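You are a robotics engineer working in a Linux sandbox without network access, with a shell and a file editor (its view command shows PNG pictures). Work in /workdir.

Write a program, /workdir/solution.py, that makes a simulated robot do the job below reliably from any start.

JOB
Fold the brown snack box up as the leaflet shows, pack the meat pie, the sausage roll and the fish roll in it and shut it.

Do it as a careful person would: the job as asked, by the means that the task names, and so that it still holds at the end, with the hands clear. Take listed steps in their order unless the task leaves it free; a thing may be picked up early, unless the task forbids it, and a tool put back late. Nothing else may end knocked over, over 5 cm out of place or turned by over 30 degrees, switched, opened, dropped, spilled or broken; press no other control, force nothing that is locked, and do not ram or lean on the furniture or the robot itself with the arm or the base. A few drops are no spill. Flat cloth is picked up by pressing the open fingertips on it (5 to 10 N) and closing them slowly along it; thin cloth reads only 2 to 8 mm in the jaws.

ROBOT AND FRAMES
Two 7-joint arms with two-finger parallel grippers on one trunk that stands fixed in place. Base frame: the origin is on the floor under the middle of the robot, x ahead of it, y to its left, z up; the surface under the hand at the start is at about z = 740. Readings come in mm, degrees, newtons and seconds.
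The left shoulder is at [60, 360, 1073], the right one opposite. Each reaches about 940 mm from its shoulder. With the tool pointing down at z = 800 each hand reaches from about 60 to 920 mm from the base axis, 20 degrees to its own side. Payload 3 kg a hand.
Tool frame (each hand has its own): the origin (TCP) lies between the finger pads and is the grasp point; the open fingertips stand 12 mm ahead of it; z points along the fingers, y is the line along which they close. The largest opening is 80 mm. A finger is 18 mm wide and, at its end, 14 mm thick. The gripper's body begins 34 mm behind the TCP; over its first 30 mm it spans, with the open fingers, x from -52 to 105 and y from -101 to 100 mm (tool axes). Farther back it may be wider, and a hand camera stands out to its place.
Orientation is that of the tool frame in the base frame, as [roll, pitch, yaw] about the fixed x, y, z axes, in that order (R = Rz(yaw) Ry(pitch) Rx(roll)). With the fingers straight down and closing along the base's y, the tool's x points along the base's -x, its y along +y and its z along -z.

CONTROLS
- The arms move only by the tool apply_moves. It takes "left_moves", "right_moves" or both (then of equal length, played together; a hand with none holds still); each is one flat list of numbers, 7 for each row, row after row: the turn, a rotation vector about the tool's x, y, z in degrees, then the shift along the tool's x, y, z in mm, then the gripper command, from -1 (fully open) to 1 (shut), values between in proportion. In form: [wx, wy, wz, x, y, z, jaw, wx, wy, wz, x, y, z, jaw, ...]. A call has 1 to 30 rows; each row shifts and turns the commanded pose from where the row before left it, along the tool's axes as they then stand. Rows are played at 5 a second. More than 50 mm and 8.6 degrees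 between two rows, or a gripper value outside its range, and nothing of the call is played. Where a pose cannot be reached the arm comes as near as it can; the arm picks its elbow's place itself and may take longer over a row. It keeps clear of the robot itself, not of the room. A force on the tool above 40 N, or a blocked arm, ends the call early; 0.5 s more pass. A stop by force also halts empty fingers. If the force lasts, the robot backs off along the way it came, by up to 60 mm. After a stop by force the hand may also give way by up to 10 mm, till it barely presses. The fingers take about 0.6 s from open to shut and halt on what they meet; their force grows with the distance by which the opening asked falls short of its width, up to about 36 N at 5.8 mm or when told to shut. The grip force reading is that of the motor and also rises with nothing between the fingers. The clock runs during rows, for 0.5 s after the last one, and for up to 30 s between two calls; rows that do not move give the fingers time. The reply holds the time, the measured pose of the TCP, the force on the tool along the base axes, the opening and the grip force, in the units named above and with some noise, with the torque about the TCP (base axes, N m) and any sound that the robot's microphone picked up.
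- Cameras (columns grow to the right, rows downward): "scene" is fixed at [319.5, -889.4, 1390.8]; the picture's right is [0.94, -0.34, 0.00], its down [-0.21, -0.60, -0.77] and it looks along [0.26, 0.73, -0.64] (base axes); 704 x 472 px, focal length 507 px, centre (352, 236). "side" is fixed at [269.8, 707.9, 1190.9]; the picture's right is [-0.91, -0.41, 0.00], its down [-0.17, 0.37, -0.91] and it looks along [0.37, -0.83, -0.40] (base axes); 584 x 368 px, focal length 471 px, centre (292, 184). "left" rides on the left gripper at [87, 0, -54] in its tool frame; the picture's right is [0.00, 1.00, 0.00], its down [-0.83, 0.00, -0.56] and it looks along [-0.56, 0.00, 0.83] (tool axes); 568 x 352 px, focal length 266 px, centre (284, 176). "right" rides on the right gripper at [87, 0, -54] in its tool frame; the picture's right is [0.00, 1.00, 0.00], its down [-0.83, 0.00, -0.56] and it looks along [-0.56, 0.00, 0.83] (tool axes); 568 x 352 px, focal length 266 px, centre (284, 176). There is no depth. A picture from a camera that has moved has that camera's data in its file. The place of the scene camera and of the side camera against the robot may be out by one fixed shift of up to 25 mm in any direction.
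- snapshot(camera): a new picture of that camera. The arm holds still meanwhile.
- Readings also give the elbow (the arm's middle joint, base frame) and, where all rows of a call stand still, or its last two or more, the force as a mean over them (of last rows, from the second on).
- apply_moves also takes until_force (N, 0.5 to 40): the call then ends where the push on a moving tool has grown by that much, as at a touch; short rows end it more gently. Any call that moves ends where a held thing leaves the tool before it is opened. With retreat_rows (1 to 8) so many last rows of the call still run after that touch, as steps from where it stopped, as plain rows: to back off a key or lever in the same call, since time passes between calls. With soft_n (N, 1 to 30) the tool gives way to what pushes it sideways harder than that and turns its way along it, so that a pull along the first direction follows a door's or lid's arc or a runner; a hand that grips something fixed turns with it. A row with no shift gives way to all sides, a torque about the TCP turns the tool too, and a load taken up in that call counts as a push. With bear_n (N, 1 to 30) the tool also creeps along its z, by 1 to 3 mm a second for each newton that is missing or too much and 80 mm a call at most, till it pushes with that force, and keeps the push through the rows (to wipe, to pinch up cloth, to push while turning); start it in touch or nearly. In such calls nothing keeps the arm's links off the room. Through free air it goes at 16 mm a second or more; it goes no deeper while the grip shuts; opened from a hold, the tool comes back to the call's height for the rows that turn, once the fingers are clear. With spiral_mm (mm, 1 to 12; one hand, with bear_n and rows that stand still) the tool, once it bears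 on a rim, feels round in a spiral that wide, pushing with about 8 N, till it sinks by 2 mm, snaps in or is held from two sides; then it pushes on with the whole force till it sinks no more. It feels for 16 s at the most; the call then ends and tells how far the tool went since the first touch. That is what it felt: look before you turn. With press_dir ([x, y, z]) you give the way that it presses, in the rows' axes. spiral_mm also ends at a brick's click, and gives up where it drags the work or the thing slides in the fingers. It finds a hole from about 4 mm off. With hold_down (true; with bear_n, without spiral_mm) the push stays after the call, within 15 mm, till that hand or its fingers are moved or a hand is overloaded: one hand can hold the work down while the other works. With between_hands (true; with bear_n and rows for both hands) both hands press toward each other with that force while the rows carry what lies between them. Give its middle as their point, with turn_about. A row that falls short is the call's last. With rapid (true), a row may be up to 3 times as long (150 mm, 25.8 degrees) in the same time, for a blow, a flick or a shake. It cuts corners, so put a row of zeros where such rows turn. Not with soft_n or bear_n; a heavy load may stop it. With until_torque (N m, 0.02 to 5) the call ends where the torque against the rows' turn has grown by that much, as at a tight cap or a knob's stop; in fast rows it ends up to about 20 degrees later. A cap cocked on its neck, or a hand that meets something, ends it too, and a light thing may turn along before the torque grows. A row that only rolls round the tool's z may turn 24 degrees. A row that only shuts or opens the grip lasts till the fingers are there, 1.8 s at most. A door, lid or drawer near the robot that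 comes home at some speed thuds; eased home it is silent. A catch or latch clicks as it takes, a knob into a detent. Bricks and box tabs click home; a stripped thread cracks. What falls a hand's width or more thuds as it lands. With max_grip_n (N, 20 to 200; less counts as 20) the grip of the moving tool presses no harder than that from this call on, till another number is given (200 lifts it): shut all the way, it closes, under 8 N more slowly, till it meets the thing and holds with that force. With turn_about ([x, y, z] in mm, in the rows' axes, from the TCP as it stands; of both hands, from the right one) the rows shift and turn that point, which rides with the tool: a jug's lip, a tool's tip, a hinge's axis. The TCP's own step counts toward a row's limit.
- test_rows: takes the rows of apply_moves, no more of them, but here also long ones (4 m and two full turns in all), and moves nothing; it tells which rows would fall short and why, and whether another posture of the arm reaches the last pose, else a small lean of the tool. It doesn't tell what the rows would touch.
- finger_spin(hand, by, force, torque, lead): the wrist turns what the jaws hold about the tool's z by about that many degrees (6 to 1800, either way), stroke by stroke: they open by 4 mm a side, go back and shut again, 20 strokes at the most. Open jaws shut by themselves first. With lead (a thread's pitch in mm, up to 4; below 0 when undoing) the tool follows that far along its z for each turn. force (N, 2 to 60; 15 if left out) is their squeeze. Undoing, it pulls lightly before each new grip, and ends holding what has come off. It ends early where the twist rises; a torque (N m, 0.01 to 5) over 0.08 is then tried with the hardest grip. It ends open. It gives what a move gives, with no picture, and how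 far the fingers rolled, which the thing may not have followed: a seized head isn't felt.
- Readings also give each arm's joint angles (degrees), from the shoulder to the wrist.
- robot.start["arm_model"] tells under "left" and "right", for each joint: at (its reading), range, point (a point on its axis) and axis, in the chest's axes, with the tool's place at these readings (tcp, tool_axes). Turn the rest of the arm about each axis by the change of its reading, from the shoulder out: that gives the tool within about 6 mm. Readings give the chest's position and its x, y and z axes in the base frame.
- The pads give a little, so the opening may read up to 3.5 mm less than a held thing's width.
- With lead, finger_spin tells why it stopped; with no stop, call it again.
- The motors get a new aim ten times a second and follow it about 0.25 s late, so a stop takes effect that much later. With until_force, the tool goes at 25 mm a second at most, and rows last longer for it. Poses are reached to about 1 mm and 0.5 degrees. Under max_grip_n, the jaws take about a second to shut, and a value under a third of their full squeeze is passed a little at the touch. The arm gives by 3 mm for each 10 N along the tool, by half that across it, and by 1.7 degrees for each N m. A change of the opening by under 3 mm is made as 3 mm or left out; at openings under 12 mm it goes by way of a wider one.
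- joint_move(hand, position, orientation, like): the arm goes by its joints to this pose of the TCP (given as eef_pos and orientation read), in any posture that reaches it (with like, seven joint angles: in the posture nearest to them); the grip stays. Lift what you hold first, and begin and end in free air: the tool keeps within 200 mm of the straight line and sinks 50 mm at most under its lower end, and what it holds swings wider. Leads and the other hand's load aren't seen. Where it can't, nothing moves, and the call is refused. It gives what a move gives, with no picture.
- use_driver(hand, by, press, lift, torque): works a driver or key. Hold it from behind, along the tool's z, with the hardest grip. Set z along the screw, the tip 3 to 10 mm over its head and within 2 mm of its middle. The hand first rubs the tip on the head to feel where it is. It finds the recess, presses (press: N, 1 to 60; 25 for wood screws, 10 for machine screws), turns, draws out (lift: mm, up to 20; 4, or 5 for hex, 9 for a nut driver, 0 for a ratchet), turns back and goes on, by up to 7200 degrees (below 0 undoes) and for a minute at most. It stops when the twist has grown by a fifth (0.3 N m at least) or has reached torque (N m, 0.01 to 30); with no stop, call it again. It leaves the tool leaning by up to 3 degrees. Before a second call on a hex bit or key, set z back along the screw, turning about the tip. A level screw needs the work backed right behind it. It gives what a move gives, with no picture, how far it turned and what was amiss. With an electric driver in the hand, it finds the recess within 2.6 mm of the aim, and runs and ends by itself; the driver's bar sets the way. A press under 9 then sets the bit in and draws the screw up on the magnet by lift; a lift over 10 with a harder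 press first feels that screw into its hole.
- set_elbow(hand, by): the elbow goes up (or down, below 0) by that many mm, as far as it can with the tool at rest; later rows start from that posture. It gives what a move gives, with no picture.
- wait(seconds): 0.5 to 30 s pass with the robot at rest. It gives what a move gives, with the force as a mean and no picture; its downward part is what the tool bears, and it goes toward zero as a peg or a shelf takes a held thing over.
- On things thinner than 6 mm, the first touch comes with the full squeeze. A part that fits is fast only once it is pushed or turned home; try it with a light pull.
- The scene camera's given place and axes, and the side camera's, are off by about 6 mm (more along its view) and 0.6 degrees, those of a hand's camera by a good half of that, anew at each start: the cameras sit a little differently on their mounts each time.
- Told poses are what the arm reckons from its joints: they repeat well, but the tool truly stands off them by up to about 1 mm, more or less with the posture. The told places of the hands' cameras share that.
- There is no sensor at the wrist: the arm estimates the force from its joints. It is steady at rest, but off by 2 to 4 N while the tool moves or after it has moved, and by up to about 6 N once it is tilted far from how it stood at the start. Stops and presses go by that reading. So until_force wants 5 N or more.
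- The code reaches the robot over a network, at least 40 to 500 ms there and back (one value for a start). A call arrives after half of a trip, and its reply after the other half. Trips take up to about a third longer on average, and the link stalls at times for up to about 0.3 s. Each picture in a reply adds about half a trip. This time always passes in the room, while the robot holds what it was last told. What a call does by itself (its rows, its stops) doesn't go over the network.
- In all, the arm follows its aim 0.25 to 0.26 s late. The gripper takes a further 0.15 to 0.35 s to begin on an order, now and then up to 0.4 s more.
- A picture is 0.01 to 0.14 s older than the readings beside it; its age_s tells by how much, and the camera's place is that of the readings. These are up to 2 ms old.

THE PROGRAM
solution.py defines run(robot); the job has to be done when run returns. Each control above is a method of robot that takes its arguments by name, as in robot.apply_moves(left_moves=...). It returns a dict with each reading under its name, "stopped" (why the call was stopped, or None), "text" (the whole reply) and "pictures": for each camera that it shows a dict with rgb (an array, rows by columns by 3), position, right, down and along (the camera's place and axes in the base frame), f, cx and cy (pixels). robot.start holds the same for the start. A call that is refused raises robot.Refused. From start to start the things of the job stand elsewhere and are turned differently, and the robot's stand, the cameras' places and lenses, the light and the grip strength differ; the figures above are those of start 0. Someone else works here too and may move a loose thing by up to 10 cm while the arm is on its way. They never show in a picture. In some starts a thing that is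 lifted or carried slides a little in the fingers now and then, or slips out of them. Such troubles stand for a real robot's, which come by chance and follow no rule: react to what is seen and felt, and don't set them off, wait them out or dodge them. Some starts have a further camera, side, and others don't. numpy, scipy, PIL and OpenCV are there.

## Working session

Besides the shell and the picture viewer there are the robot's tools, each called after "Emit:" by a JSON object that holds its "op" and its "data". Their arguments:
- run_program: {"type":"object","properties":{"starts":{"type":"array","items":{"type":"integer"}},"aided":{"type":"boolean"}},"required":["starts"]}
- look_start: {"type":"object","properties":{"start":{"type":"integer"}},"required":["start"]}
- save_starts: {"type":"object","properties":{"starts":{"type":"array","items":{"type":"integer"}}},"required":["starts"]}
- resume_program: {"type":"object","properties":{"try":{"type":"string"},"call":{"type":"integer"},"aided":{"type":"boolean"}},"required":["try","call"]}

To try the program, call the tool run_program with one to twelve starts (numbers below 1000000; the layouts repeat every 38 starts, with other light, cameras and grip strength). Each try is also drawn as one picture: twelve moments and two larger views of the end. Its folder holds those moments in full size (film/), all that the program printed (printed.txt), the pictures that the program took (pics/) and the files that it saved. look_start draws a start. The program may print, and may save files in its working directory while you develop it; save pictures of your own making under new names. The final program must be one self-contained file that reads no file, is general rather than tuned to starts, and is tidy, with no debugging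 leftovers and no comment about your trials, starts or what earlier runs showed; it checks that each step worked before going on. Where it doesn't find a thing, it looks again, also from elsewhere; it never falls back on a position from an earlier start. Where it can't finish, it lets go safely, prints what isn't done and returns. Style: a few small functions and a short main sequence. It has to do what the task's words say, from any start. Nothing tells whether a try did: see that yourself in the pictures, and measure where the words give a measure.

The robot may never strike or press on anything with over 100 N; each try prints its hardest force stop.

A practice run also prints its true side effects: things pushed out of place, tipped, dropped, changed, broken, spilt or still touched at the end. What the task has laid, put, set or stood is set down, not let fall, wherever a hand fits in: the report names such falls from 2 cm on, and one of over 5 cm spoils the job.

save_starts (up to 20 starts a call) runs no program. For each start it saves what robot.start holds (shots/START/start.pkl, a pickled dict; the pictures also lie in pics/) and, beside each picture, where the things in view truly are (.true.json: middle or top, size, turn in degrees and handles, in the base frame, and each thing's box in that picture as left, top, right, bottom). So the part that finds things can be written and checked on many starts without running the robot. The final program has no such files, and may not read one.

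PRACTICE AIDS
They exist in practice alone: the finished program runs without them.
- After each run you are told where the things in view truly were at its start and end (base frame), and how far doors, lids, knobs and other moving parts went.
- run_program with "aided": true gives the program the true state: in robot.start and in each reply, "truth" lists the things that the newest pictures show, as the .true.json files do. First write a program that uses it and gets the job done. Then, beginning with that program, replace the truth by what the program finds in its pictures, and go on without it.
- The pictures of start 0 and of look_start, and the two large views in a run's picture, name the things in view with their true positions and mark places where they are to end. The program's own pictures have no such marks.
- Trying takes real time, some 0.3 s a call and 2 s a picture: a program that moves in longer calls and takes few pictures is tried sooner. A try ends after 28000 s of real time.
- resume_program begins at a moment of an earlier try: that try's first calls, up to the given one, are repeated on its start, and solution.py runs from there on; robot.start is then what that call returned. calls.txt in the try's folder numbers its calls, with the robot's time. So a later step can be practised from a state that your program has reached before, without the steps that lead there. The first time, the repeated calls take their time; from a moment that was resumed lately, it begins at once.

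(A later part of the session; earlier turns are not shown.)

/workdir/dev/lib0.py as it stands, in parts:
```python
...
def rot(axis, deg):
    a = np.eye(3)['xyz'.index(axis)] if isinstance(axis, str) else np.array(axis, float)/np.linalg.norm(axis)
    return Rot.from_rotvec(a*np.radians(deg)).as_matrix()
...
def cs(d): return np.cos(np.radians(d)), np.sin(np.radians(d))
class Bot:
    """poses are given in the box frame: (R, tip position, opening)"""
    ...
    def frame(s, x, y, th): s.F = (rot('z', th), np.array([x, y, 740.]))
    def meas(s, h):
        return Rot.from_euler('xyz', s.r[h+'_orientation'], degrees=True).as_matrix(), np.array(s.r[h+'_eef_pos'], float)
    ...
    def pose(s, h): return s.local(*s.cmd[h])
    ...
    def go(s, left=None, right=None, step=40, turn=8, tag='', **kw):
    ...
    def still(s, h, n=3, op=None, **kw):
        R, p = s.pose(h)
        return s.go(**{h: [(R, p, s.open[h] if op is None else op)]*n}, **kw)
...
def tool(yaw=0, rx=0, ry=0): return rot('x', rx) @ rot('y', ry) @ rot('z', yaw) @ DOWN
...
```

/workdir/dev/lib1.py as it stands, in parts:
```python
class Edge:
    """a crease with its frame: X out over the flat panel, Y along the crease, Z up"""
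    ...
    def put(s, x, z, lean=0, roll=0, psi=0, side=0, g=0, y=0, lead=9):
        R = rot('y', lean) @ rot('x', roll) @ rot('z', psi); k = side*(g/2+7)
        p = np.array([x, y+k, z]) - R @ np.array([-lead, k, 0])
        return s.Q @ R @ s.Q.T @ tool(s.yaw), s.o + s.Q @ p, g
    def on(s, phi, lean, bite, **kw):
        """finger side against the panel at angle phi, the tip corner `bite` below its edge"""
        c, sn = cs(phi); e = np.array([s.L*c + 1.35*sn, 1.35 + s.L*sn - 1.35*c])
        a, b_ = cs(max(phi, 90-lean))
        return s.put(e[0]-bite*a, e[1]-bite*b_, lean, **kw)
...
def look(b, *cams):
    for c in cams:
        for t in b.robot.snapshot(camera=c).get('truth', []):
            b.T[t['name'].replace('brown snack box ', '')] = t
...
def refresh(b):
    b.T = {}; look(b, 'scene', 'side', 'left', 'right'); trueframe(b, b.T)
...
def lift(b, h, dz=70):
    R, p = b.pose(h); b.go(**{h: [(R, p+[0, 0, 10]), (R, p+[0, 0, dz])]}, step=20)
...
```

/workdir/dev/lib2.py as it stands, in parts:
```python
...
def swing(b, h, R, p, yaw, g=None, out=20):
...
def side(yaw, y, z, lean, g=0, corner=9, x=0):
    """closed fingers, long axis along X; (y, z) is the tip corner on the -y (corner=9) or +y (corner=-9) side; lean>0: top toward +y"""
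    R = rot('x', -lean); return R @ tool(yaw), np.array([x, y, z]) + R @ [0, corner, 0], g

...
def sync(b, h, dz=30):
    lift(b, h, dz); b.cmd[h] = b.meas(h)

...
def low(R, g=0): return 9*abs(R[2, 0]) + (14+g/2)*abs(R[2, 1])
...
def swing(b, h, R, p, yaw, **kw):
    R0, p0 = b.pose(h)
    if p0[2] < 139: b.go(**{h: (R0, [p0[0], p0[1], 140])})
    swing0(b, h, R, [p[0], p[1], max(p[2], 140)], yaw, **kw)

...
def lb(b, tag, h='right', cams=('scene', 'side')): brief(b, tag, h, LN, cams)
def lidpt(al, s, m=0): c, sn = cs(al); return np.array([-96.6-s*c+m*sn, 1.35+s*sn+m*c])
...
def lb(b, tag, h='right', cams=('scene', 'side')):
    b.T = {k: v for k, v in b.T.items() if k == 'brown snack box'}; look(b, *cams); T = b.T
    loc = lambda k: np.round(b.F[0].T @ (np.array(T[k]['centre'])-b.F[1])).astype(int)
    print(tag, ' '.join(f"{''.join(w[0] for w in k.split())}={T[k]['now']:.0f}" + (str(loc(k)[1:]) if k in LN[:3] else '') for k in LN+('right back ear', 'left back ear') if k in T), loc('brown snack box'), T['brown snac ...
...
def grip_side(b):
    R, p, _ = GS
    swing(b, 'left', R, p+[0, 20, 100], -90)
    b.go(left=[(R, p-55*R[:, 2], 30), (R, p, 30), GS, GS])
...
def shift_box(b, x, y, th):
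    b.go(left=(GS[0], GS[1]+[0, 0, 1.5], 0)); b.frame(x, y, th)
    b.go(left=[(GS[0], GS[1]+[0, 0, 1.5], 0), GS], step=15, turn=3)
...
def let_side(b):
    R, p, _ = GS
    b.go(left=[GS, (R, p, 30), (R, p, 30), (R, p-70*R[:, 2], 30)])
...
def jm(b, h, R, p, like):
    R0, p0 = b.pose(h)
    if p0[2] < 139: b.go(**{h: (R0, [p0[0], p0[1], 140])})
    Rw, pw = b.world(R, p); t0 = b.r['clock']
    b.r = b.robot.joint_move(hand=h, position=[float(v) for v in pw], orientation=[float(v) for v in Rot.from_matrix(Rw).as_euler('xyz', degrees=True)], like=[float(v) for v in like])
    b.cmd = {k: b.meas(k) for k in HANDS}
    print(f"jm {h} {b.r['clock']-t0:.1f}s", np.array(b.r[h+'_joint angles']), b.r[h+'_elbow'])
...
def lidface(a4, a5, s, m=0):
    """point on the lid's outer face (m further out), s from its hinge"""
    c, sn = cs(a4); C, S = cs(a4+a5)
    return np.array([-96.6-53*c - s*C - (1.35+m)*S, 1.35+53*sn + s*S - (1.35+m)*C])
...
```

```bash
cd /workdir; tail -12 runs/055_start18/solution.py; echo; tail -9 runs/054_start18/solution.py; echo; tail -9 runs/065_start18/solution.py; head -12 runs/055_start18/printed.txt | cut -c1-200
```

```text
    b.still('right', 15); lb(b, 'swept', cams=('scene', 'side', 'right'))
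    b.go(right=[E.on(a, 25, 10) for a in range(top-8, 80, -8)]+[E.put(35, 90, 25), E.put(70, 160, 25)], step=25)
    b.go(left=[H(a) for a in (0, 2, 6, 12, 20, 28, a0)]+[(RH, H(a0)[1]+[0, 0, 70], 0)]); lb(b, 'rest')
def let_side(b):
    R, p, _ = GS
    b.go(left=[GS, (R, p, 30), (R, p, 30), (R, p-70*R[:, 2], 30)])
def run(robot):
    b = Bot(robot); refresh(b); b.frame(561, -10, 0)
    sync(b, 'right', 10); R, p = b.pose('left'); b.go(left=[(R, p+[0, 0, 6], 0)]); let_side(b); b.cmd['left'] = b.meas('left')
    lid_fold(b, Edge(0, -332.6, -90, 90, 44), tool(-90, rx=-12), 0, -220, (-90, 90), press=9)
    lid_fold(b, Edge(87.1, -250, 0, 180, 43), tool(0, rx=-12), -25, -215, (0, 180))
    lid_fold(b, Edge(-87.1, -250, 180, 0, 43), tool(180, rx=-12), 25, -215, (-180, 0))

        b.go(right=[G(a0-(a0-6)*t, 115*t) for t in np.arange(lo, hi+.001, .025)[1:]]); lb(b, f't{hi}')
    b.still('right', 12)
    b.go(right=[G(6+(115-ph)/3, ph) for ph in range(107, 66, -8)]+[G(22, 67, 50)]*3); lb(b, 'open')
    b.go(right=[G(22, 67, 50, 90)]); lb(b, 'rest')
def run(robot):
    b = Bot(robot); refresh(b)
    grip_side(b); shift_box(b, 560, -10, 0); side_down(b, 3)
    ear_sweep(b, 1); ear_sweep(b, -1)
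    back_up(b); flap(b)

    b.still(h, 15); b.log(HANDS); lb(b, 'swept', cams=('scene', 'side', h)); J('')
    b.go(**{h: [P(a) for a in range(top-8, 80, -8)]+[E.put(30, 70, 10), E.put(70, 100, 0)]}, step=25)
    b.go(**{o: [H(a) for a in (0, 2, 6, 12, 20, 28, a0)]+[(RH, H(a0)[1]+[0, 0, 70], 0)]}); lb(b, 'rest'); J('')
def run(robot):
    b = Bot(robot); refresh(b); b.frame(559, -9, 0)
    lift(b, 'right', 80); lift(b, 'left', 80); b.go(left=(tool(0), [-90, 60, 230], 0)); b.go(right=(tool(180), [40, -330, 240], 0))
    grip_side(b); shift_box(b, 497, 0, 38); let_side(b)
    lid_fold(b, Edge(-87.1, -235, 180, 0, 43), tool(180, rx=-12), 25, -215, (-180, 0), leans=(24, 24))
    refresh(b)
frame [560.6 -10.2] 0.2
swing left 2.4s [ 40.1  44.2   8.9  82.6   3.   45.3 -45.9] [264.9, 171.1, 1243.0] [ 0.4  0.1 -0. ] clock: 395.0
swing right 5.2s [ -45.3   13.3   29.9  130.1   23.7   48.  -123.4] [188.9, -432.0, 1363.9] [ 0.6 -0.3  0.2] clock: 400.2
hover bw=24[-123    7] l=-2[-239   26] lf=1[-351   45] rlw=0 llw=1 rbe=98 lbe=96 [-1 -3 24] 13 L [2. 0. 1.] R [ 2. -1. -0.]
pressed bw=24[-124    1] l=0[-242    2] lf=21[-354   11] rlw=0 llw=1 rbe=98 lbe=96 [-1 -9 41] 24 L [-2.  4. 12.] R [ 2. -3. -3.]
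swept bw=24[-124    1] l=0[-242    1] lf=172[-311    5] rlw=0 llw=1 rbe=98 lbe=96 [-1 -9 41] 24 L [-1.  3. 10.] R [ 1. -3.  9.]
rest bw=25[-120   13] l=-2[-228   60] lf=100[-300  115] rlw=0 llw=1 rbe=98 lbe=96 [-1  1  1] 0 L [ 2.  0. -0.] R [ 1. -1. -2.]
swing left 3.1s [52.4 40.1 -4.8 89.3 16.2 42.7 38.1] [228.0, 153.0, 1262.0] [-0.2  0.3  0.1] clock: 432.9
swing right 3.1s [   2.8   58.7    9.3   49.    -3.9   97.5 -170.1] [371.0, -331.2, 1167.0] [-0.1  0.5  0.1] clock: 436.0
hover bw=24[-122    7] l=-2[-238   28] lf=99[-321   65] rlw=0 llw=1 rbe=98 lbe=96 [-1 -2 22] 12 L [2. 1. 0.] R [ 1. -0.  1.]
pressed bw=24[-123    5] l=0[-241    5] lf=99[-329   27] rlw=2 llw=12 rbe=99 lbe=96 [-4 -8 45] 24 L [-2.  2. 13.] R [ 3.  0. -2.]
swept bw=24[-123    1] l=0[-241    1] lf=99[-329   23] rlw=1 llw=162 rbe=100 lbe=96 [-2 -9 41] 24 L [-2.  1. 10.] R [-0. -1. 11.]
```

```bash
cd /workdir; cat >> dev/lib2.py <<'E'
def lid_fold(b, E, RH, hx, hy, ry, top=170, press=12, a0=36, o='left', h='right', like=None):
    s = -96.6-hy; d = low(RH)
    def H(al): y, z = lidpt(al, s, 1.35); return RH, np.array([hx, y, z+d+1]), 0
    def P(a):
        R, p, g = E.on(a, 25, 10); p[2] = max(p[2], 6.2); return R, p, g
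    R, p, g = P(15); out = E.Q @ [20, 0, 0]
    swing(b, o, RH, [hx, -20, 220], ry[0]); (jm(b, h, tool(ry[1]), p+[0, 0, 220], like) if like else swing(b, h, tool(ry[1]), p+[0, 0, 220], ry[1]))
    b.go(**{h: [(tool(ry[1]), p+out+[0, 0, 130], 0), (R, p+out+[0, 0, 15], 0)]})
    b.go(**{o: [(RH, H(a0)[1]+[0, 0, 60], 0)]+[H(a) for a in np.linspace(a0, 9, 10)]})
    b.go(**{h: [(R, p+out/2, 0), (R, p, 0)]})
    b.go(**{o: [H(a) for a in np.linspace(9, 1, 9)[1:]]+[(RH, [hx, hy, z+d], 0) for z in np.arange(5, 4.4-press, -0.8)]})
    b.go(**{h: [P(a) for a in np.linspace(15, top, int((top-15)/4))[1:]]}, step=5)
    b.still(h, 15); lb(b, 'swept', cams=('scene', 'side', h))
    b.go(**{h: [P(a) for a in range(top-8, int(top/2)-5, -8)]+[E.put(40, 70, 10), E.put(70, 100, 0)]}, step=25)
    b.go(**{o: [H(a) for a in (0, 2, 6, 12, 20, 28, a0)]+[(RH, H(a0)[1]+[0, 0, 70], 0)]}); lb(b, 'rest')
def pack(b):
    look(b, 'scene', 'side')
    for n, slot, ys, sq in (('fish roll', (0, -57), 0, 3), ('meat pie', (-32, 18), 90, 7), ('sausage roll', (42, 18), 90, 3)):
        for k, z in enumerate((140, 45, 45, 45)):
            t = b.T[n]; c = b.F[0].T @ (np.array(t['centre'])-b.F[1]); yaw = (t['yaw']+90-ys) % 180-90+ys
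            w = t['size'][1]; R = tool(yaw); p = np.array([c[0], c[1], 6])
            if k == 0: swing(b, 'left', tool(yaw), [c[0], c[1], 140], yaw)
            else: b.go(left=(R, [c[0], c[1], z], 80))
            look(b, 'left')
        g = w-sq; S = lambda s: print(n, s, b.r['left_opening'], b.r['left_finger_force'], np.array(b.r['left_force']))
        b.go(left=[(R, p+[0, 0, 37], w+18), (R, p, w+18), (R, p, w+18)], until_force=6)
        b.go(left=(R, p, g)); S('shut')
        b.go(left=[(R, p+[0, 0, z], g) for z in (3, 8, 16, 30, 45, 62)]); S('up')
        R2 = tool(ys); q = np.array([*slot, 68.])
        b.go(left=(R2, q, g), step=20, turn=5); S('over')
        b.go(left=[(R2, [*slot, z], g) for z in (55, 40, 28, 18, 13, 11)]); S('down')
        b.go(left=[(R2, [*slot, 11], w+7)]*2+[(R2, [*slot, 100], w+7)], step=20); look(b, 'left'); print(b.F[0].T @ (np.array(b.T[n]['centre'])-b.F[1]), b.T[n]['yaw'])
E
cat > dev/e30.py <<'E'
def run(robot):
    b = Bot(robot); refresh(b); b.frame(561, -10, 0)
    sync(b, 'right', 10); R, p = b.pose('left'); b.go(left=[(R, p+[0, 0, 6], 0)]); b.cmd['left'] = b.meas('left')
    b.go(right=(b.pose('right')[0], [0, -450, 240], 0))
    shift_box(b, 497, 0, 38); let_side(b); refresh(b)
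    lid_fold(b, Edge(-87.1, -238, 180, 0, 43), tool(180, rx=-12), 25, -220, (-180, 0), like=[-80,65,85,140,-80,60,15])
    refresh(b)
    lift(b, 'left', 60); lift(b, 'right', 130); b.go(left=(tool(180), [-60, 60, 230], 0), right=(tool(0), [-250, -400, 230], 0))
    grip_side(b); shift_box(b, 500, -30, 0); let_side(b); lift(b, 'left', 60); refresh(b)
    lid_fold(b, Edge(87.1, -240, 0, 180, 43), tool(0, rx=-12), -25, -220, (0, 180)); refresh(b)
    lid_fold(b, Edge(0, -332.6, -90, 90, 44), tool(-90, rx=-12), 0, -220, (-90, 90), top=103, press=9); refresh(b)
    b.go(right=(tool(90), [0, -450, 240], 0), left=(tool(-90), [0, 50, 220], 0))
    pack(b); refresh(b)
E
cat dev/lib0.py dev/lib1.py dev/lib2.py dev/e30.py > solution.py
```

```text
(no output)
```

Emit:
{"op": "resume_program", "data": {"try": "054_start18", "call": 249, "aided": true}}

```text
start 18: the program ran to its end; ended at 498 s after 62 calls; force stops 0; side effects: none; picture: runs/077_start18/film.png
truly, at the start (base frame, mm): brown snack box middle [546.0, -108.0, 741.0], turned 180.0 degrees; meat pie middle [449.0, 214.0, 753.0], turned 61.0 degrees; brown snack box inside top [546.0, -110.0, 743.0], turned 180.0 degrees; sausage roll middle [597.0, 192.0, 753.0], turned 77.0 degrees; fish roll middle [654.0, 291.0, 752.0], turned 3.0 degrees; brown snack box right side middle [428.0, -107.0, 741.0], turned to 0.0 degrees (shut 90.0, open 0.0); brown snack box front wall middle [547.0, 15.0, 741.0], turned to -0.0 degrees (shut 90.0, open 0.0); brown snack box right front ear middle [429.0, 15.0, 741.0], turned to -0.0 degrees (shut 90.0, open 0.0); brown snack box back wall middle [545.0, -231.0, 741.0], turned to -0.0 degrees (shut 90.0, open 0.0); brown snack box inner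 wall middle [547.0, 75.0, 741.0], turned to -0.0 degrees (shut 90.0, open 0.0); brown snack box wall top middle [547.0, 45.0, 741.0], turned to -0.0 degrees (shut 90.0, open 0.0); brown snack box left side middle [664.0, -109.0, 741.0], turned to 0.0 degrees (shut 90.0, open 0.0); brown snack box right back ear middle [427.0, -230.0, 741.0], turned to 0.0 degrees (shut 90.0, open 0.0); brown snack box left front ear middle [665.0, 14.0, 741.0], turned to -0.0 degrees (shut 90.0, open 0.0); brown snack box left back ear middle [663.0, -231.0, 741.0], turned to 0.0 degrees (shut 90.0, open 0.0); brown snack box lid middle [544.0, -349.0, 741.0], turned to 0.0 degrees (shut 90.0, open 0.0)
truly, at the end (base frame, mm): brown snack box middle [499.0, -29.0, 741.0], turned -180.0 degrees; meat pie middle [449.0, 214.0, 753.0], turned 61.0 degrees; brown snack box inside top [499.0, -30.0, 743.0], turned -180.0 degrees; brown snack box lid middle [500.0, -258.0, 800.0], turned to -1.6 degrees (shut 90.0, open 0.0); brown snack box right lid wing middle [415.0, -253.0, 820.0], turned to 93.5 degrees (shut 90.0, open 0.0); brown snack box left lid wing middle [585.0, -252.0, 820.0], turned to 96.7 degrees (shut 90.0, open 0.0); brown snack box back wall middle [500.0, -149.0, 753.0], turned to 24.7 degrees (shut 90.0, open 0.0); brown snack box right back ear middle [437.0, -118.0, 768.0], turned to 98.1 degrees (shut 90.0, open 0.0); brown snack box lid flap middle [501.0, -362.0, 845.0], turned to 1.3 degrees (shut 90.0, open 0.0); brown snack box left back ear middle [562.0, -118.0, 768.0], turned to 96.1 degrees (shut 90.0, open 0.0); brown snack box right side middle [408.0, -29.0, 768.0], turned to 90.1 degrees (shut 90.0, open 0.0); brown snack box left side middle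 [591.0, -28.0, 768.0], turned to 89.8 degrees (shut 90.0, open 0.0); brown snack box inner wall middle [499.0, 61.0, 769.0], turned to 94.0 degrees (shut 90.0, open 0.0); brown snack box wall top middle [499.0, 65.0, 795.0], turned to 85.2 degrees (shut 90.0, open 0.0); brown snack box front wall middle [498.0, 68.0, 768.0], turned to 89.5 degrees (shut 90.0, open 0.0); leaflet middle [912.0, -32.0, 873.0], turned -97.0 degrees
truly, parts that move: brown snack box right side turns from 90 (shut) to 0 (open) degrees: 0 at the start, 0 to 90.2 on the way, 90.1 at the end; brown snack box front wall turns from 90 (shut) to 0 (open) degrees: -0 at the start, -0 to 89.5 on the way, 89.5 at the end; brown snack box right front ear turns from 90 (shut) to 0 (open) degrees: -0 at the start, -0 to -0 on the way, -0 at the end; brown snack box back wall turns from 90 (shut) to 0 (open) degrees: -0 at the start, -0 to 25.5 on the way, 24.7 at the end; brown snack box inner wall turns from 90 (shut) to 0 (open) degrees: -0 at the start, -0 to 94.2 on the way, 94 at the end; brown snack box wall top turns from 90 (shut) to 0 (open) degrees: -0 at the start, -0 to 85.2 on the way, 85.2 at the end; brown snack box left side turns from 90 (shut) to 0 (open) degrees: 0 at the start, 0 to 89.9 on the way, 89.8 at the end; brown snack box right back ear turns from 90 (shut) to 0 (open) degrees: 0 at the start, 0 to 98.8 on the way, 98.1 at the end
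frame [560.6 -10.2] 0.2
frame [496.   -0.2] 37.8
swing left 3.9s [-13.7  14.8  51.2 125.7 -14.3  34.3 -95.8] [201.9, 328.0, 1364.9] [ 0.1  0.  -0.3] clock: 402.6
jm right 3.3s [-77.   61.6  98.5 131.8 -63.   77.5  16.4] [201.1, -606.8, 1234.0]
swept bw=25[-124    1] l=0[-242    1] lf=1[-356    2] rlw=162 llw=1 rbe=98 lbe=96 [ 3 -9 42] 25 L [ 2.  1. 14.] R [ 3. -2.  8.]
rest bw=25[-120   13] l=-2[-228   60] lf=1[-332  106] rlw=94 llw=1 rbe=98 lbe=96 [2 1 1] 0 L [ 1.  0. -0.] R [ 0. -0. -1.]
frame [497.1   1.7] 38.2
swing left 3.0s [ 61.9   4.3 -13.  149.1   6.5  14.8  -8.8] [125.1, 277.0, 1381.9] [0.3 0.  0.1] clock: 446.9
frame [500.2 -29.8] 0.0
swing left 3.8s [ 51.7   9.4  -8.7 124.6  16.   38.8  31.5] [151.9, 264.1, 1371.1] [ 0.2 -0.2  0.4] clock: 461.2
swing right 4.6s [ -13.3   12.5   23.   117.9   -6.    50.7 -167.1] [206.0, -361.0, 1364.8] [0.4 0.2 0.1] clock: 465.8
swept bw=24[-123    1] l=0[-241    1] lf=1[-355    2] rlw=94 llw=168 rbe=98 lbe=96 [-1 -9 42] 25 L [-1.  4. 16.] R [ 1. -1. 10.]
[497.5]  L p[ -26.2 -206.3   58.8] e[ -1.2 -10.7 -90.1] F[ 1.1 -1.  -2.9] op 0.0 20.2 R p[ 166.2 -240.6  100.7] e[ 0.1 -0.6  0.7] F[-0.8  0.1 -0.7] op 0.0 20.6 left hand out of reach, approached as far as the arm can: row 6 (row 6: the arm would meet the other arm; short by 5.0 mm and 0.0 degrees)
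```

```bash
cd /workdir; cut -c1-170 runs/077_start18/printed.txt | head -30; tail -3 runs/077_start18/calls.txt
```

```text
frame [560.6 -10.2] 0.2
frame [496.   -0.2] 37.8
swing left 3.9s [-13.7  14.8  51.2 125.7 -14.3  34.3 -95.8] [201.9, 328.0, 1364.9] [ 0.1  0.  -0.3] clock: 402.6
jm right 3.3s [-77.   61.6  98.5 131.8 -63.   77.5  16.4] [201.1, -606.8, 1234.0]
swept bw=25[-124    1] l=0[-242    1] lf=1[-356    2] rlw=162 llw=1 rbe=98 lbe=96 [ 3 -9 42] 25 L [ 2.  1. 14.] R [ 3. -2.  8.]
rest bw=25[-120   13] l=-2[-228   60] lf=1[-332  106] rlw=94 llw=1 rbe=98 lbe=96 [2 1 1] 0 L [ 1.  0. -0.] R [ 0. -0. -1.]
frame [497.1   1.7] 38.2
swing left 3.0s [ 61.9   4.3 -13.  149.1   6.5  14.8  -8.8] [125.1, 277.0, 1381.9] [0.3 0.  0.1] clock: 446.9
frame [500.2 -29.8] 0.0
swing left 3.8s [ 51.7   9.4  -8.7 124.6  16.   38.8  31.5] [151.9, 264.1, 1371.1] [ 0.2 -0.2  0.4] clock: 461.2
swing right 4.6s [ -13.3   12.5   23.   117.9   -6.    50.7 -167.1] [206.0, -361.0, 1364.8] [0.4 0.2 0.1] clock: 465.8
swept bw=24[-123    1] l=0[-241    1] lf=1[-355    2] rlw=94 llw=168 rbe=98 lbe=96 [-1 -9 42] 25 L [-1.  4. 16.] R [ 1. -1. 10.]
[497.5]  L p[ -26.2 -206.3   58.8] e[ -1.2 -10.7 -90.1] F[ 1.1 -1.  -2.9] op 0.0 20.2 R p[ 166.2 -240.6  100.7] e[ 0.1 -0.6  0.7] F[-0.8  0.1 -0.7] op 0.0 20.6 left hand 
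309 491.8 s snapshot
310 495.7 s apply_moves
311 497.5 s apply_moves
```

```bash
cd /workdir; python - <<'E'
s=open('dev/lib2.py').read()
i=s.rfind('def lid_fold'); j=s.find('def pack', i)
t=s[i:j].replace("[E.put(40, 70, 10), E.put(70, 100, 0)]}, step=25)", "[E.put(40, 70, 10), E.put(70, 100, 0), (E.put(70, 100, 0)[0], E.put(70, 100, 0)[1]+[0, -110, 90], 0)]}, step=25)")
open('dev/lib2.py','w').write(s[:i]+t+s[j:])
E
cat > dev/e30.py <<'E'
def run(robot):
    b = Bot(robot); b.frame(500.2, -29.8, 0)
    b.go(right=(tool(180), [166, -400, 200], 0)); lift(b, 'left', 90); refresh(b)
    lid_fold(b, Edge(0, -332.6, -90, 90, 44), tool(-90, rx=-12), 0, -220, (-90, 90), top=103, press=9); refresh(b)
    b.go(left=(tool(-90), [0, 50, 220], 0))
    pack(b); refresh(b)
E
cat dev/lib0.py dev/lib1.py dev/lib2.py dev/e30.py > solution.py
```

```text
(no output)
```

Emit:
{"op": "resume_program", "data": {"try": "077_start18", "call": 311, "aided": true}}

```text
start 18: the program ran to its end; ended at 604 s after 80 calls; force stops 0; side effects: none; picture: runs/078_start18/film.png
truly, at the start (base frame, mm): brown snack box middle [546.0, -108.0, 741.0], turned 180.0 degrees; meat pie middle [449.0, 214.0, 753.0], turned 61.0 degrees; brown snack box inside top [546.0, -110.0, 743.0], turned 180.0 degrees; sausage roll middle [597.0, 192.0, 753.0], turned 77.0 degrees; fish roll middle [654.0, 291.0, 752.0], turned 3.0 degrees; brown snack box right side middle [428.0, -107.0, 741.0], turned to 0.0 degrees (shut 90.0, open 0.0); brown snack box front wall middle [547.0, 15.0, 741.0], turned to -0.0 degrees (shut 90.0, open 0.0); brown snack box right front ear middle [429.0, 15.0, 741.0], turned to -0.0 degrees (shut 90.0, open 0.0); brown snack box back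 wall middle [545.0, -231.0, 741.0], turned to -0.0 degrees (shut 90.0, open 0.0); brown snack box inner wall middle [547.0, 75.0, 741.0], turned to -0.0 degrees (shut 90.0, open 0.0); brown snack box wall top middle [547.0, 45.0, 741.0], turned to -0.0 degrees (shut 90.0, open 0.0); brown snack box left side middle [664.0, -109.0, 741.0], turned to 0.0 degrees (shut 90.0, open 0.0); brown snack box right back ear middle [427.0, -230.0, 741.0], turned to 0.0 degrees (shut 90.0, open 0.0); brown snack box left front ear middle [665.0, 14.0, 741.0], turned to -0.0 degrees (shut 90.0, open 0.0); brown snack box left back ear middle [663.0, -231.0, 741.0], turned to 0.0 degrees (shut 90.0, open 0.0); brown snack box lid middle [544.0, -349.0, 741.0], turned to 0.0 degrees (shut 90.0, open 0.0)
truly, at the end (base frame, mm): brown snack box middle [500.0, -28.0, 741.0], turned -180.0 degrees; meat pie middle [468.0, -10.0, 756.0], turned 90.0 degrees; brown snack box inside top [500.0, -30.0, 743.0], turned -180.0 degrees; sausage roll middle [544.0, -11.0, 756.0], turned 90.0 degrees; fish roll middle [500.0, -85.0, 755.0], turned 0.0 degrees; brown snack box left side middle [592.0, -28.0, 768.0], turned to 89.6 degrees (shut 90.0, open 0.0); brown snack box wall top middle [500.0, 65.0, 795.0], turned to 85.3 degrees (shut 90.0, open 0.0); brown snack box left front ear middle [562.0, 65.0, 768.0], turned to 89.6 degrees (shut 90.0, open 0.0); brown snack box inner wall middle [500.0, 62.0, 769.0], turned to 93.9 degrees (shut 90.0, open 0.0); brown snack box front wall middle [500.0, 69.0, 768.0], turned to 89.5 degrees (shut 90.0, open 0.0); brown snack box left back ear middle [563.0, -118.0, 768.0], turned to 96.1 degrees (shut 90.0, open 0.0); brown snack box right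 side middle [409.0, -28.0, 768.0], turned to 90.1 degrees (shut 90.0, open 0.0); brown snack box right back ear middle [438.0, -117.0, 768.0], turned to 98.1 degrees (shut 90.0, open 0.0); brown snack box back wall middle [500.0, -149.0, 753.0], turned to 24.5 degrees (shut 90.0, open 0.0); brown snack box lid flap middle [500.0, -345.0, 856.0], turned to 58.0 degrees (shut 90.0, open 0.0); brown snack box left lid wing middle [584.0, -253.0, 820.0], turned to 97.3 degrees (shut 90.0, open 0.0)
truly, parts that move: brown snack box right side turns from 90 (shut) to 0 (open) degrees: 0 at the start, 0 to 90.2 on the way, 90.1 at the end; brown snack box front wall turns from 90 (shut) to 0 (open) degrees: -0 at the start, -0 to 89.5 on the way, 89.5 at the end; brown snack box right front ear turns from 90 (shut) to 0 (open) degrees: -0 at the start, -0 to 89.6 on the way, 89.6 at the end; brown snack box back wall turns from 90 (shut) to 0 (open) degrees: -0 at the start, -0 to 25.5 on the way, 24.5 at the end; brown snack box inner wall turns from 90 (shut) to 0 (open) degrees: -0 at the start, -0 to 94.2 on the way, 93.9 at the end; brown snack box wall top turns from 90 (shut) to 0 (open) degrees: -0 at the start, -0 to 85.3 on the way, 85.3 at the end; brown snack box left side turns from 90 (shut) to 0 (open) degrees: 0 at the start, 0 to 89.9 on the way, 89.6 at the end; brown snack box right back ear turns from 90 (shut) to 0 (open) degrees: 0 at the start, 0 to 98.8 on the way, 98.1 at the end
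frame [499.8 -28.8] 0.0
swing left 4.0s [ 47.1  12.   -6.  120.8  16.   40.1 -60.3] [166.1, 259.0, 1365.0] [-0.1 -0.4  0.5] clock: 505.6
swing right 3.1s [ -2.5 -10.4  -3.8 145.4  -1.3  45.  -95.4] [84.0, -366.0, 1399.2] [-0.6 -0.1 -0.1] clock: 508.7
swept bw=24[-123    1] l=0[-241    1] lf=104[-328   23] rlw=93 llw=97 rbe=98 lbe=96 [ 0 -9 41] 24 L [-1.  3. 14.] R [ 1. -4.  0.]
rest bw=24[-120   13] l=-2[-229   59] lf=58[-316  116] rlw=93 llw=97 rbe=98 lbe=96 [-1  1  1] 0 L [ 1.  1. -1.] R [ 1.  1. -1.]
frame [499.5 -28.1] 0.1
swing left 3.7s [-35.8  30.5  44.4 115.5 -29.4  45.6  29. ] [264.9, 436.9, 1315.1] [-0.1 -0.1 -0.2] clock: 542.6
[550.6]  L p[193.1 390.4   6.4] e[-0.2  0.6  0.4] F[-0.4 -0.2  1.3] op 27.0 2.1 R p[  -0.7 -521.7  189.3] e[-0.1 -0.2  0. ] F[ 0.1 -0.8 -0.8] op 0.0 20.6 stopped in row 1 (left hand): the held thing left the tool; the commanded pose is now the measured one
fish roll shut 27.2 2.1 [-0.4 -0.2  1.3]
fish roll up 27.0 1.8 [ 0.2 -0.9 -1.8]
fish roll over 27.0 1.8 [ 0.6 -0.3 -2.3]
fish roll down 27.0 2.4 [-0.3  0.6  0.9]
[  0.4 -56.9  15. ] 0.0
swing left 2.1s [  8.7  -3.   12.  153.5   1.5  29.1  80.4] [120.0, 333.1, 1392.9] [-0.1  0.5  0.2] clock: 566.3
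meat pie shut 50.8 1.5 [ 0.5 -0.1  0.8]
meat pie up 50.8 2.2 [ 0.5 -0.2 -3.5]
meat pie over 50.8 2.3 [ 0.6  1.  -0.8]
meat pie down 50.8 2.5 [ 0.9 -0.6 -0.1]
[-31.4  18.2  16. ] 90.0
swing left 2.5s [ 26.4  17.4  -9.1 124.7   4.7  38.1  91. ] [219.9, 295.0, 1350.1] [-0.2 -0.1  0.4] clock: 586.9
sausage roll shut 35.4 1.5 [0.5 0.5 2.3]
sausage roll up 35.4 1.7 [ 1.1 -0.8 -2. ]
sausage roll over 35.4 1.5 [ 0.4  0.8 -0.7]
sausage roll down 35.5 2.0 [ 1.  -0.1  2.4]
[44.6 17.  16. ] 90.0
frame [500.2 -28. ] 0.0
```

```bash
cd /workdir; cut -c1-150 runs/078_start18/printed.txt | head -14; tail -3 runs/078_start18/calls.txt
```

```text
frame [499.8 -28.8] 0.0
swing left 4.0s [ 47.1  12.   -6.  120.8  16.   40.1 -60.3] [166.1, 259.0, 1365.0] [-0.1 -0.4  0.5] clock: 505.6
swing right 3.1s [ -2.5 -10.4  -3.8 145.4  -1.3  45.  -95.4] [84.0, -366.0, 1399.2] [-0.6 -0.1 -0.1] clock: 508.7
swept bw=24[-123    1] l=0[-241    1] lf=104[-328   23] rlw=93 llw=97 rbe=98 lbe=96 [ 0 -9 41] 24 L [-1.  3. 14.] R [ 1. -4.  0.]
rest bw=24[-120   13] l=-2[-229   59] lf=58[-316  116] rlw=93 llw=97 rbe=98 lbe=96 [-1  1  1] 0 L [ 1.  1. -1.] R [ 1.  1. -1.]
frame [499.5 -28.1] 0.1
swing left 3.7s [-35.8  30.5  44.4 115.5 -29.4  45.6  29. ] [264.9, 436.9, 1315.1] [-0.1 -0.1 -0.2] clock: 542.6
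[550.6]  L p[193.1 390.4   6.4] e[-0.2  0.6  0.4] F[-0.4 -0.2  1.3] op 27.0 2.1 R p[  -0.7 -521.7  189.3] e[-0.1 -0.2  0. ] F[ 0.1 -0.8 -0.8] op 0.0 2
fish roll shut 27.2 2.1 [-0.4 -0.2  1.3]
fish roll up 27.0 1.8 [ 0.2 -0.9 -1.8]
fish roll over 27.0 1.8 [ 0.6 -0.3 -2.3]
fish roll down 27.0 2.4 [-0.3  0.6  0.9]
[  0.4 -56.9  15. ] 0.0
swing left 2.1s [  8.7  -3.   12.  153.5   1.5  29.1  80.4] [120.0, 333.1, 1392.9] [-0.1  0.5  0.2] clock: 566.3
389 603.4 s snapshot
390 603.6 s snapshot
391 603.8 s snapshot
```

```bash
cd /workdir; cat >> dev/lib2.py <<'E'
def flappt(a5, ph, d=25, m=0):
    c, sn = cs(a5); C, S = cs(a5+ph)
    return np.array([-96.2+183*sn+d*S-(1.35+m)*C, 54.35+183*c+d*C+(1.35+m)*S])
def close(b):
    C3 = ('scene', 'side', 'left')
    R = tool(-90, rx=-38); p = np.array([91.5, 55, 38.])
    swing(b, 'left', tool(-90, rx=-12), [p[0], 100, 160], -90)
    E = Edge(0, -96.6, -90, 90, 236)
    def P(a): return E.on(a, np.interp(a, [25, 70], [55, 35]), 18)
    R1, p1, g = P(17)
    b.go(left=[(R, p-60*R[:, 2], 24), (R, p, 24), (R, p, 0), (R, p, 0)]+[(R, p-[0, 0, z], 0) for z in (1, 2, 3)], right=[(R1, p1+[0, -60, 60], 0), (R1, p1+[0, -50, 0], 0), P(17)])
    b.go(right=[P(a) for a in np.linspace(17, 90, 22)[1:]]); lb(b, 'up')
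    def Q(a5, m=0): y, z = lidface(90, a5, np.interp(a5, [0, 42, 60], [165, 90, 55]), m); return side(90, y, z, -np.interp(a5, [0, 30], [38, 28]), corner=-9)
    b.go(right=[Q(a) for a in np.linspace(0, 42, 15)]); lb(b, '42')
    def F(a5, ph, m=0, d=25): return side(-90, *flappt(a5, ph, d, m), 22)
    b.go(left=[(R, p, 0), (R, p, 24), (R, p, 24), (R, p-35*R[:, 2], 24), (R, p-35*R[:, 2]+[0, 90, 20], 0), (F(60, 58)[0], [0, 160, 140], 0)]); lb(b, 'free')
    b.go(right=[Q(a) for a in np.linspace(42, 60, 9)[1:]]+[Q(60)]*5); lb(b, '60', cams=C3)
    b.go(left=[F(60, 58, 25), F(60, 58, 8), F(60, 58, 2), F(60, 66), F(60, 75)]); lb(b, 'touch', cams=C3)
    S = lambda y, z: side(90, y, z, -28, corner=-9)
    b.go(right=[Q(60, 6), S(-112, 64), S(-112, 42), S(-103, 42), S(-98, 42)]); lb(b, 'stop', cams=C3)
    for way in (((61, 83), (63, 90), (65, 96), (68, 102)), ((70, 104), (72, 105), (74, 106), (76, 106)), ((78, 105), (80, 104))):
        b.go(left=[F(*w) for w in way], step=4); lb(b, str(way[-1]), cams=C3)
    b.go(left=[F(80, 104, m) for m in (3, 6, 10, 16)]); lb(b, 'let', cams=C3)
    T = lambda y, z: side(-90, y, z, 22, corner=-9)
    b.go(left=[T(120, 115), T(75, 112)]+[T(75, z) for z in np.arange(100, 60, -5)]+[T(75, z) for z in np.arange(60, 51, -1.5)]); lb(b, 'pressed', cams=C3)
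    b.still('left', 18)
    b.go(left=[T(75, 58), T(75, 70), T(100, 150)]); lb(b, 'off', cams=C3)
    b.go(right=[S(-104, 42), S(-130, 50), S(-200, 150)]); lb(b, 'clear', cams=C3)
    b.robot.wait(seconds=15); lb(b, 'later', cams=C3)
E
cat > dev/e31.py <<'E'
def run(robot):
    b = Bot(robot); b.frame(500.2, -28, 0)
    close(b)
E
cat dev/lib0.py dev/lib1.py dev/lib2.py dev/e31.py > solution.py
```

```text
(no output)
```

Emit:
{"op": "resume_program", "data": {"try": "078_start18", "call": 391, "aided": true}}

```text
start 18: the program ran to its end; ended at 674 s after 57 calls; force stops 0; side effects: none; picture: runs/079_start18/film.png
truly, at the start (base frame, mm): brown snack box middle [546.0, -108.0, 741.0], turned 180.0 degrees; meat pie middle [449.0, 214.0, 753.0], turned 61.0 degrees; brown snack box inside top [546.0, -110.0, 743.0], turned 180.0 degrees; sausage roll middle [597.0, 192.0, 753.0], turned 77.0 degrees; fish roll middle [654.0, 291.0, 752.0], turned 3.0 degrees; brown snack box right side middle [428.0, -107.0, 741.0], turned to 0.0 degrees (shut 90.0, open 0.0); brown snack box front wall middle [547.0, 15.0, 741.0], turned to -0.0 degrees (shut 90.0, open 0.0); brown snack box right front ear middle [429.0, 15.0, 741.0], turned to -0.0 degrees (shut 90.0, open 0.0); brown snack box back wall middle [545.0, -231.0, 741.0], turned to -0.0 degrees (shut 90.0, open 0.0); brown snack box inner wall middle [547.0, 75.0, 741.0], turned to -0.0 degrees (shut 90.0, open 0.0); brown snack box wall top middle [547.0, 45.0, 741.0], turned to -0.0 degrees (shut 90.0, open 0.0); brown snack box left side middle [664.0, -109.0, 741.0], turned to 0.0 degrees (shut 90.0, open 0.0); brown snack box right back ear middle [427.0, -230.0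, 741.0], turned to 0.0 degrees (shut 90.0, open 0.0); brown snack box left front ear middle [665.0, 14.0, 741.0], turned to -0.0 degrees (shut 90.0, open 0.0); brown snack box left back ear middle [663.0, -231.0, 741.0], turned to 0.0 degrees (shut 90.0, open 0.0); brown snack box lid middle [544.0, -349.0, 741.0], turned to 0.0 degrees (shut 90.0, open 0.0)
truly, at the end (base frame, mm): brown snack box middle [500.0, -10.0, 741.0], turned 180.0 degrees; meat pie middle [468.0, 8.0, 756.0], turned 90.0 degrees; brown snack box inside top [500.0, -11.0, 743.0], turned 180.0 degrees; sausage roll middle [543.0, 7.0, 756.0], turned 90.0 degrees; fish roll middle [500.0, -67.0, 755.0], turned 0.0 degrees; brown snack box lid middle [499.0, -140.0, 873.0], turned to 42.6 degrees (shut 90.0, open 0.0); brown snack box wall top middle [501.0, 84.0, 795.0], turned to 85.4 degrees (shut 90.0, open 0.0); brown snack box inner wall middle [501.0, 80.0, 769.0], turned to 93.8 degrees (shut 90.0, open 0.0); brown snack box front wall middle [501.0, 87.0, 768.0], turned to 89.5 degrees (shut 90.0, open 0.0); brown snack box lid flap middle [499.0, -119.0, 975.0], turned to 58.6 degrees (shut 90.0, open 0.0); brown snack box left lid wing middle [584.0, -119.0, 876.0], turned to 97.1 degrees (shut 90.0, open 0.0); brown snack box right lid wing middle [414.0, -118.0, 876.0], turned to 93.4 degrees (shut 90.0, open 0.0); brown snack box back wall middle [499.0, -124.0, 761.0], turned to 48.4 degrees (shut 90.0, open 0.0); brown snack box right side middle [409.0, -9.0, 768.0], turned to 90.0 degrees (shut 90.0, open 0.0); brown snack box left side middle [592.0, -10.0, 768.0], turned to 89.8 degrees (shut 90.0, open 0.0); brown snack box left back ear middle [562.0, -100.0, 768.0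], turned to 96.1 degrees (shut 90.0, open 0.0)
truly, parts that move: brown snack box right side turns from 90 (shut) to 0 (open) degrees: 0 at the start, 0 to 90.1 on the way, 90 at the end; brown snack box front wall turns from 90 (shut) to 0 (open) degrees: -0 at the start, -0 to 89.5 on the way, 89.5 at the end; brown snack box right front ear turns from 90 (shut) to 0 (open) degrees: -0 at the start, -0 to -0 on the way, -0 at the end; brown snack box back wall turns from 90 (shut) to 0 (open) degrees: -0 at the start, -0 to 90.7 on the way, 48.4 at the end; brown snack box inner wall turns from 90 (shut) to 0 (open) degrees: -0 at the start, -0 to 94 on the way, 93.8 at the end; brown snack box wall top turns from 90 (shut) to 0 (open) degrees: -0 at the start, -0 to 85.4 on the way, 85.4 at the end; brown snack box left side turns from 90 (shut) to 0 (open) degrees: 0 at the start, 0 to 89.8 on the way, 89.8 at the end; brown snack box right back ear turns from 90 (shut) to 0 (open) degrees: 0 at the start, 0 to 98.1 on the way, 98 at the end
swing left 5.4s [ 32.2  19.6  -5.7 118.8  20.7  38.  -79.2] [219.1, 269.0, 1343.1] [ 0.2 -0.7  0.4] clock: 610.3
up bw=85[-99  28] l=7[-99 146] lf=58[-76 248] rlw=93 llw=97 rbe=98 [0 0 1] 0 L [1. 0. 5.] R [ 1. -0. -1.]
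42 bw=91[-97  28] l=42[-35 122] lf=58[ 49 186] rlw=93 llw=97 rbe=98 [1 0 1] 0 L [1. 1. 6.] R [-0. -1.  1.]
free bw=91[-96  28] l=41[-34 123] lf=58[ 49 187] rlw=93 llw=97 [0 0 1] 0 L [ 2.  0. -0.] R [ 1. -1.  2.]
60 bw=91[-96  28] l=60[-16 100] lf=57[ 83 135] rlw=93 llw=97 rbe=98 lbe=96 [0 0 1] 0 L [ 2.  0. -1.] R [1. 0. 2.]
touch bw=90[-96  28] l=60[-16  99] lf=72[ 80 129] rlw=93 llw=97 rbe=98 lbe=96 [1 0 1] 0 L [-0.  2.  1.] R [ 1. -1.  0.]
stop bw=89[-97  28] l=61[-17 100] lf=71[ 79 130] rlw=93 llw=97 rbe=98 lbe=96 [0 0 1] 0 L [ 2.  2. -0.] R [ 1. -2. -1.]
(68, 102) bw=88[-97  28] l=70[-12  88] lf=97[ 78 101] rlw=93 llw=97 rbe=98 lbe=96 [1 0 1] 0 L [-0.  4.  4.] R [ 0. -3. -1.]
(76, 106) bw=88[-97  28] l=75[-10  82] lf=100[80 87] rlw=93 llw=97 rbe=98 [1 0 1] 0 L [0. 3. 3.] R [ 0. -3. -0.]
(80, 104) bw=89[-97  28] l=77[-8 77] lf=100[82 77] rlw=93 llw=97 rbe=98 [1 0 1] 0 L [3. 2. 2.] R [ 1. -2. -1.]
let bw=89[-96  28] l=64[-15  96] lf=60[ 85 125] rlw=93 llw=97 rbe=98 lbe=96 [1 1 1] 0 L [1. 0. 0.] R [ 1. -0. -1.]
pressed bw=66[-90  26] l=46[-67 135] rlw=93 llw=97 rbe=98 lbe=96 [ 0 18  1] 0 L [2. 0. 1.] R [ 0. -1. -1.]
off bw=65[-89  26] l=46[-68 135] lf=59[-13 225] rlw=93 llw=97 rbe=98 lbe=96 [ 0 18  1] 0 L [ 2. -0. -1.] R [ 1. -1. -2.]
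clear bw=48[-96  21] l=43[-112  133] lf=59[-91 235] rlw=93 llw=97 lbe=96 [ 0 18  1] 0 L [ 1.  1. -1.] R [-0. -1. -0.]
later bw=48[-96  21] l=43[-112  133] lf=59[-91 235] rlw=93 llw=97 lbe=96 [ 0 18  1] 0 L [ 1.  1. -1.] R [-0. -1. -0.]
```

```bash
cd /workdir; tail -3 runs/079_start18/calls.txt
```

```text
446 674.0 s snapshot
447 674.1 s snapshot
448 674.3 s snapshot
```

```bash
cd /workdir; sed -n 392,425p runs/079_start18/calls.txt | awk '{printf "%s %s %s; ", $1,$2,substr($4,1,4)}'; cat >> dev/lib2.py <<'E'
def close2(b):
    C3 = ('scene', 'side', 'left')
    def F(a5, ph, m=0, d=25): return side(-90, *flappt(a5, ph, d, m), 22)
    def V(a5, out=0, up=0, g=60):
        e = 90-a5; lam = e+np.degrees(np.arcsin((12.35*cs(e)[0]+1.35+0.9*cs(e)[1])/g))
        R = rot('x', lam); return R @ tool(0), np.array([0, -97-out, 42+up]) + R @ [0, g/2, 0], g
    R, p = b.pose('right')
    b.go(right=[(R, p+[0, -20, 25], 0), V(57, 25, 45), V(57, 12, 8), V(58, 4, 0), V(60), V(60)]); lb(b, 'vee', cams=C3)
    for way in (((61, 83, 25), (62, 90, 27), (64, 96, 29), (66, 102, 30)), ((68, 104, 30), (70, 105, 30), (72, 105, 30), (74, 105, 30), (76, 105, 30)), ((78, 103, 26), (80, 100, 21), (82, 97, 15))):
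        b.go(left=[F(a, ph, 0, d) for a, ph, d in way], right=[V(a) for a, ph, d in way], step=4); lb(b, str(way[-1]), cams=C3)
    b.go(left=[F(82, 97, m, 15) for m in (2, 4, 8, 16)]+[side(-90, 150, 90, 22)]); lb(b, 'let', cams=C3)
    b.go(right=[V(a) for a in np.arange(83, 95, 1.)]); lb(b, 'pressed', cams=C3)
    b.still('right', 18)
    b.go(right=[V(90), V(86), V(82, 3), V(80, 15, 10), V(80, 40, 100)]); lb(b, 'off', cams=C3)
    b.robot.wait(seconds=15); lb(b, 'later', cams=C3)
E
cat > dev/e31.py <<'E'
def run(robot):
    b = Bot(robot); b.frame(500.2, -28, 0)
    close2(b)
E
cat dev/lib0.py dev/lib1.py dev/lib2.py dev/e31.py > solution.py
```

```text
392 604.9 appl; 393 610.3 join; 394 613.9 appl; 395 618.8 appl; 396 618.9 snap; 397 619.1 snap; 398 622.8 appl; 399 622.9 snap; 400 623.1 snap; 401 626.4 appl; 402 626.5 snap; 403 626.6 snap; 404 629.9 appl; 405 630.0 snap; 406 630.2 snap; 407 630.4 snap; 408 632.2 appl; 409 632.4 snap; 410 632.5 snap; 411 632.7 snap; 412 634.6 appl; 413 634.7 snap; 414 634.9 snap; 415 635.1 snap; 416 637.6 appl; 417 637.7 snap; 418 637.9 snap; 419 638.0 snap; 420 640.3 appl; 421 640.4 snap; 422 640.6 snap; 423 640.8 snap; 424 642.2 appl; 425 642.4 snap; 
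```

Emit:
{"op": "resume_program", "data": {"try": "079_start18", "call": 411, "aided": true}}

```text
start 18: the program ran to its end; ended at 674 s after 33 calls; force stops 0; side effects: none; picture: runs/080_start18/film.png
truly, at the start (base frame, mm): brown snack box middle [546.0, -108.0, 741.0], turned 180.0 degrees; meat pie middle [449.0, 214.0, 753.0], turned 61.0 degrees; brown snack box inside top [546.0, -110.0, 743.0], turned 180.0 degrees; sausage roll middle [597.0, 192.0, 753.0], turned 77.0 degrees; fish roll middle [654.0, 291.0, 752.0], turned 3.0 degrees; brown snack box right side middle [428.0, -107.0, 741.0], turned to 0.0 degrees (shut 90.0, open 0.0); brown snack box front wall middle [547.0, 15.0, 741.0], turned to -0.0 degrees (shut 90.0, open 0.0); brown snack box right front ear middle [429.0, 15.0, 741.0], turned to -0.0 degrees (shut 90.0, open 0.0); brown snack box back wall middle [545.0, -231.0, 741.0], turned to -0.0 degrees (shut 90.0, open 0.0); brown snack box inner wall middle [547.0, 75.0, 741.0], turned to -0.0 degrees (shut 90.0, open 0.0); brown snack box wall top middle [547.0, 45.0, 741.0], turned to -0.0 degrees (shut 90.0, open 0.0); brown snack box left side middle [664.0, -109.0, 741.0], turned to 0.0 degrees (shut 90.0, open 0.0); brown snack box right back ear middle [427.0, -230.0, 741.0], turned to 0.0 degrees (shut 90.0, open 0.0); brown snack box left front ear middle [665.0, 14.0, 741.0], turned to -0.0 degrees (shut 90.0, open 0.0); brown snack box left back ear middle [663.0, -231.0, 741.0], turned to 0.0 degrees (shut 90.0, open 0.0); brown snack box lid middle [544.0, -349.0, 741.0], turned to 0.0 degrees (shut 90.0, open 0.0)
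truly, at the end (base frame, mm): brown snack box middle [500.0, -26.0, 741.0], turned 180.0 degrees; brown snack box wall top middle [500.0, 68.0, 795.0], turned to 86.8 degrees (shut 90.0, open 0.0); brown snack box front wall middle [500.0, 71.0, 768.0], turned to 89.5 degrees (shut 90.0, open 0.0); brown snack box inner wall middle [500.0, 64.0, 769.0], turned to 93.1 degrees (shut 90.0, open 0.0); brown snack box back wall middle [500.0, -123.0, 768.0], turned to 88.4 degrees (shut 90.0, open 0.0); brown snack box lid middle [500.0, -32.0, 791.0], turned to 93.7 degrees (shut 90.0, open 0.0); brown snack box right lid wing middle [414.0, -29.0, 770.0], turned to 93.4 degrees (shut 90.0, open 0.0); brown snack box right side middle [409.0, -25.0, 768.0], turned to 90.0 degrees (shut 90.0, open 0.0); brown snack box left side middle [592.0, -26.0, 768.0], turned to 89.8 degrees (shut 90.0, open 0.0); leaflet middle [912.0, -32.0, 873.0], turned -97.0 degrees
truly, parts that move: brown snack box right side turns from 90 (shut) to 0 (open) degrees: 0 at the start, 0 to 90.1 on the way, 90 at the end; brown snack box front wall turns from 90 (shut) to 0 (open) degrees: -0 at the start, -0 to 89.5 on the way, 89.5 at the end; brown snack box right front ear turns from 90 (shut) to 0 (open) degrees: -0 at the start, -0 to -0 on the way, -0 at the end; brown snack box back wall turns from 90 (shut) to 0 (open) degrees: -0 at the start, -0 to 90.7 on the way, 88.4 at the end; brown snack box inner wall turns from 90 (shut) to 0 (open) degrees: -0 at the start, -0 to 93.9 on the way, 93.1 at the end; brown snack box wall top turns from 90 (shut) to 0 (open) degrees: -0 at the start, -0 to 86.8 on the way, 86.8 at the end; brown snack box left side turns from 90 (shut) to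 0 (open) degrees: 0 at the start, 0 to 89.8 on the way, 89.8 at the end; brown snack box right back ear turns from 90 (shut) to 0 (open) degrees: 0 at the start, 0 to 98.1 on the way, 98 at the end
vee bw=91[-96  28] l=59[-17 101] lf=75[ 78 131] rlw=93 llw=97 rbe=98 lbe=96 [1 0 1] 0 L [ 1.  2. -0.] R [ 0. -4.  0.]
(66, 102, 30) bw=89[-96  28] l=68[-12  90] lf=102[ 76 104] rlw=93 llw=97 rbe=98 lbe=96 [0 1 1] 0 L [2. 3. 3.] R [-0. -5.  0.]
(76, 105, 30) bw=90[-96  28] l=75[-7 77] lf=107[81 77] rlw=93 llw=97 rbe=98 lbe=96 [0 1 1] 0 L [2. 3. 1.] R [ 0. -3.  2.]
(82, 97, 15) bw=90[-95  28] l=81[-5 69] lf=99[85 62] rlw=93 llw=97 [1 1 1] 0 L [ 1.  2. -0.] R [-1. -2.  3.]
let bw=90[-95  28] l=81[-4 68] lf=96[87 60] rlw=93 llw=97 [0 1 1] 0 L [ 2. -0. -0.] R [ 1. -1.  1.]
pressed bw=89[-95  28] l=93[-4 51] lf=86[88 26] rlw=93 llw=97 [0 2 1] 0 L [ 1. -0. -0.] R [-1. -1.  5.]
off bw=88[-95  28] l=94[-4 51] lf=86[88 26] rlw=93 [0 2 1] 0 L [1. 0. 0.] R [ 1. -0. -0.]
later bw=88[-95  28] l=94[-4 51] lf=86[88 26] rlw=93 [0 2 1] 0 L [1. 0. 0.] R [ 1. -0. -0.]
```

```bash
cd /workdir; tail -1 runs/080_start18/calls.txt
```

```text
444 674.1 s snapshot
```

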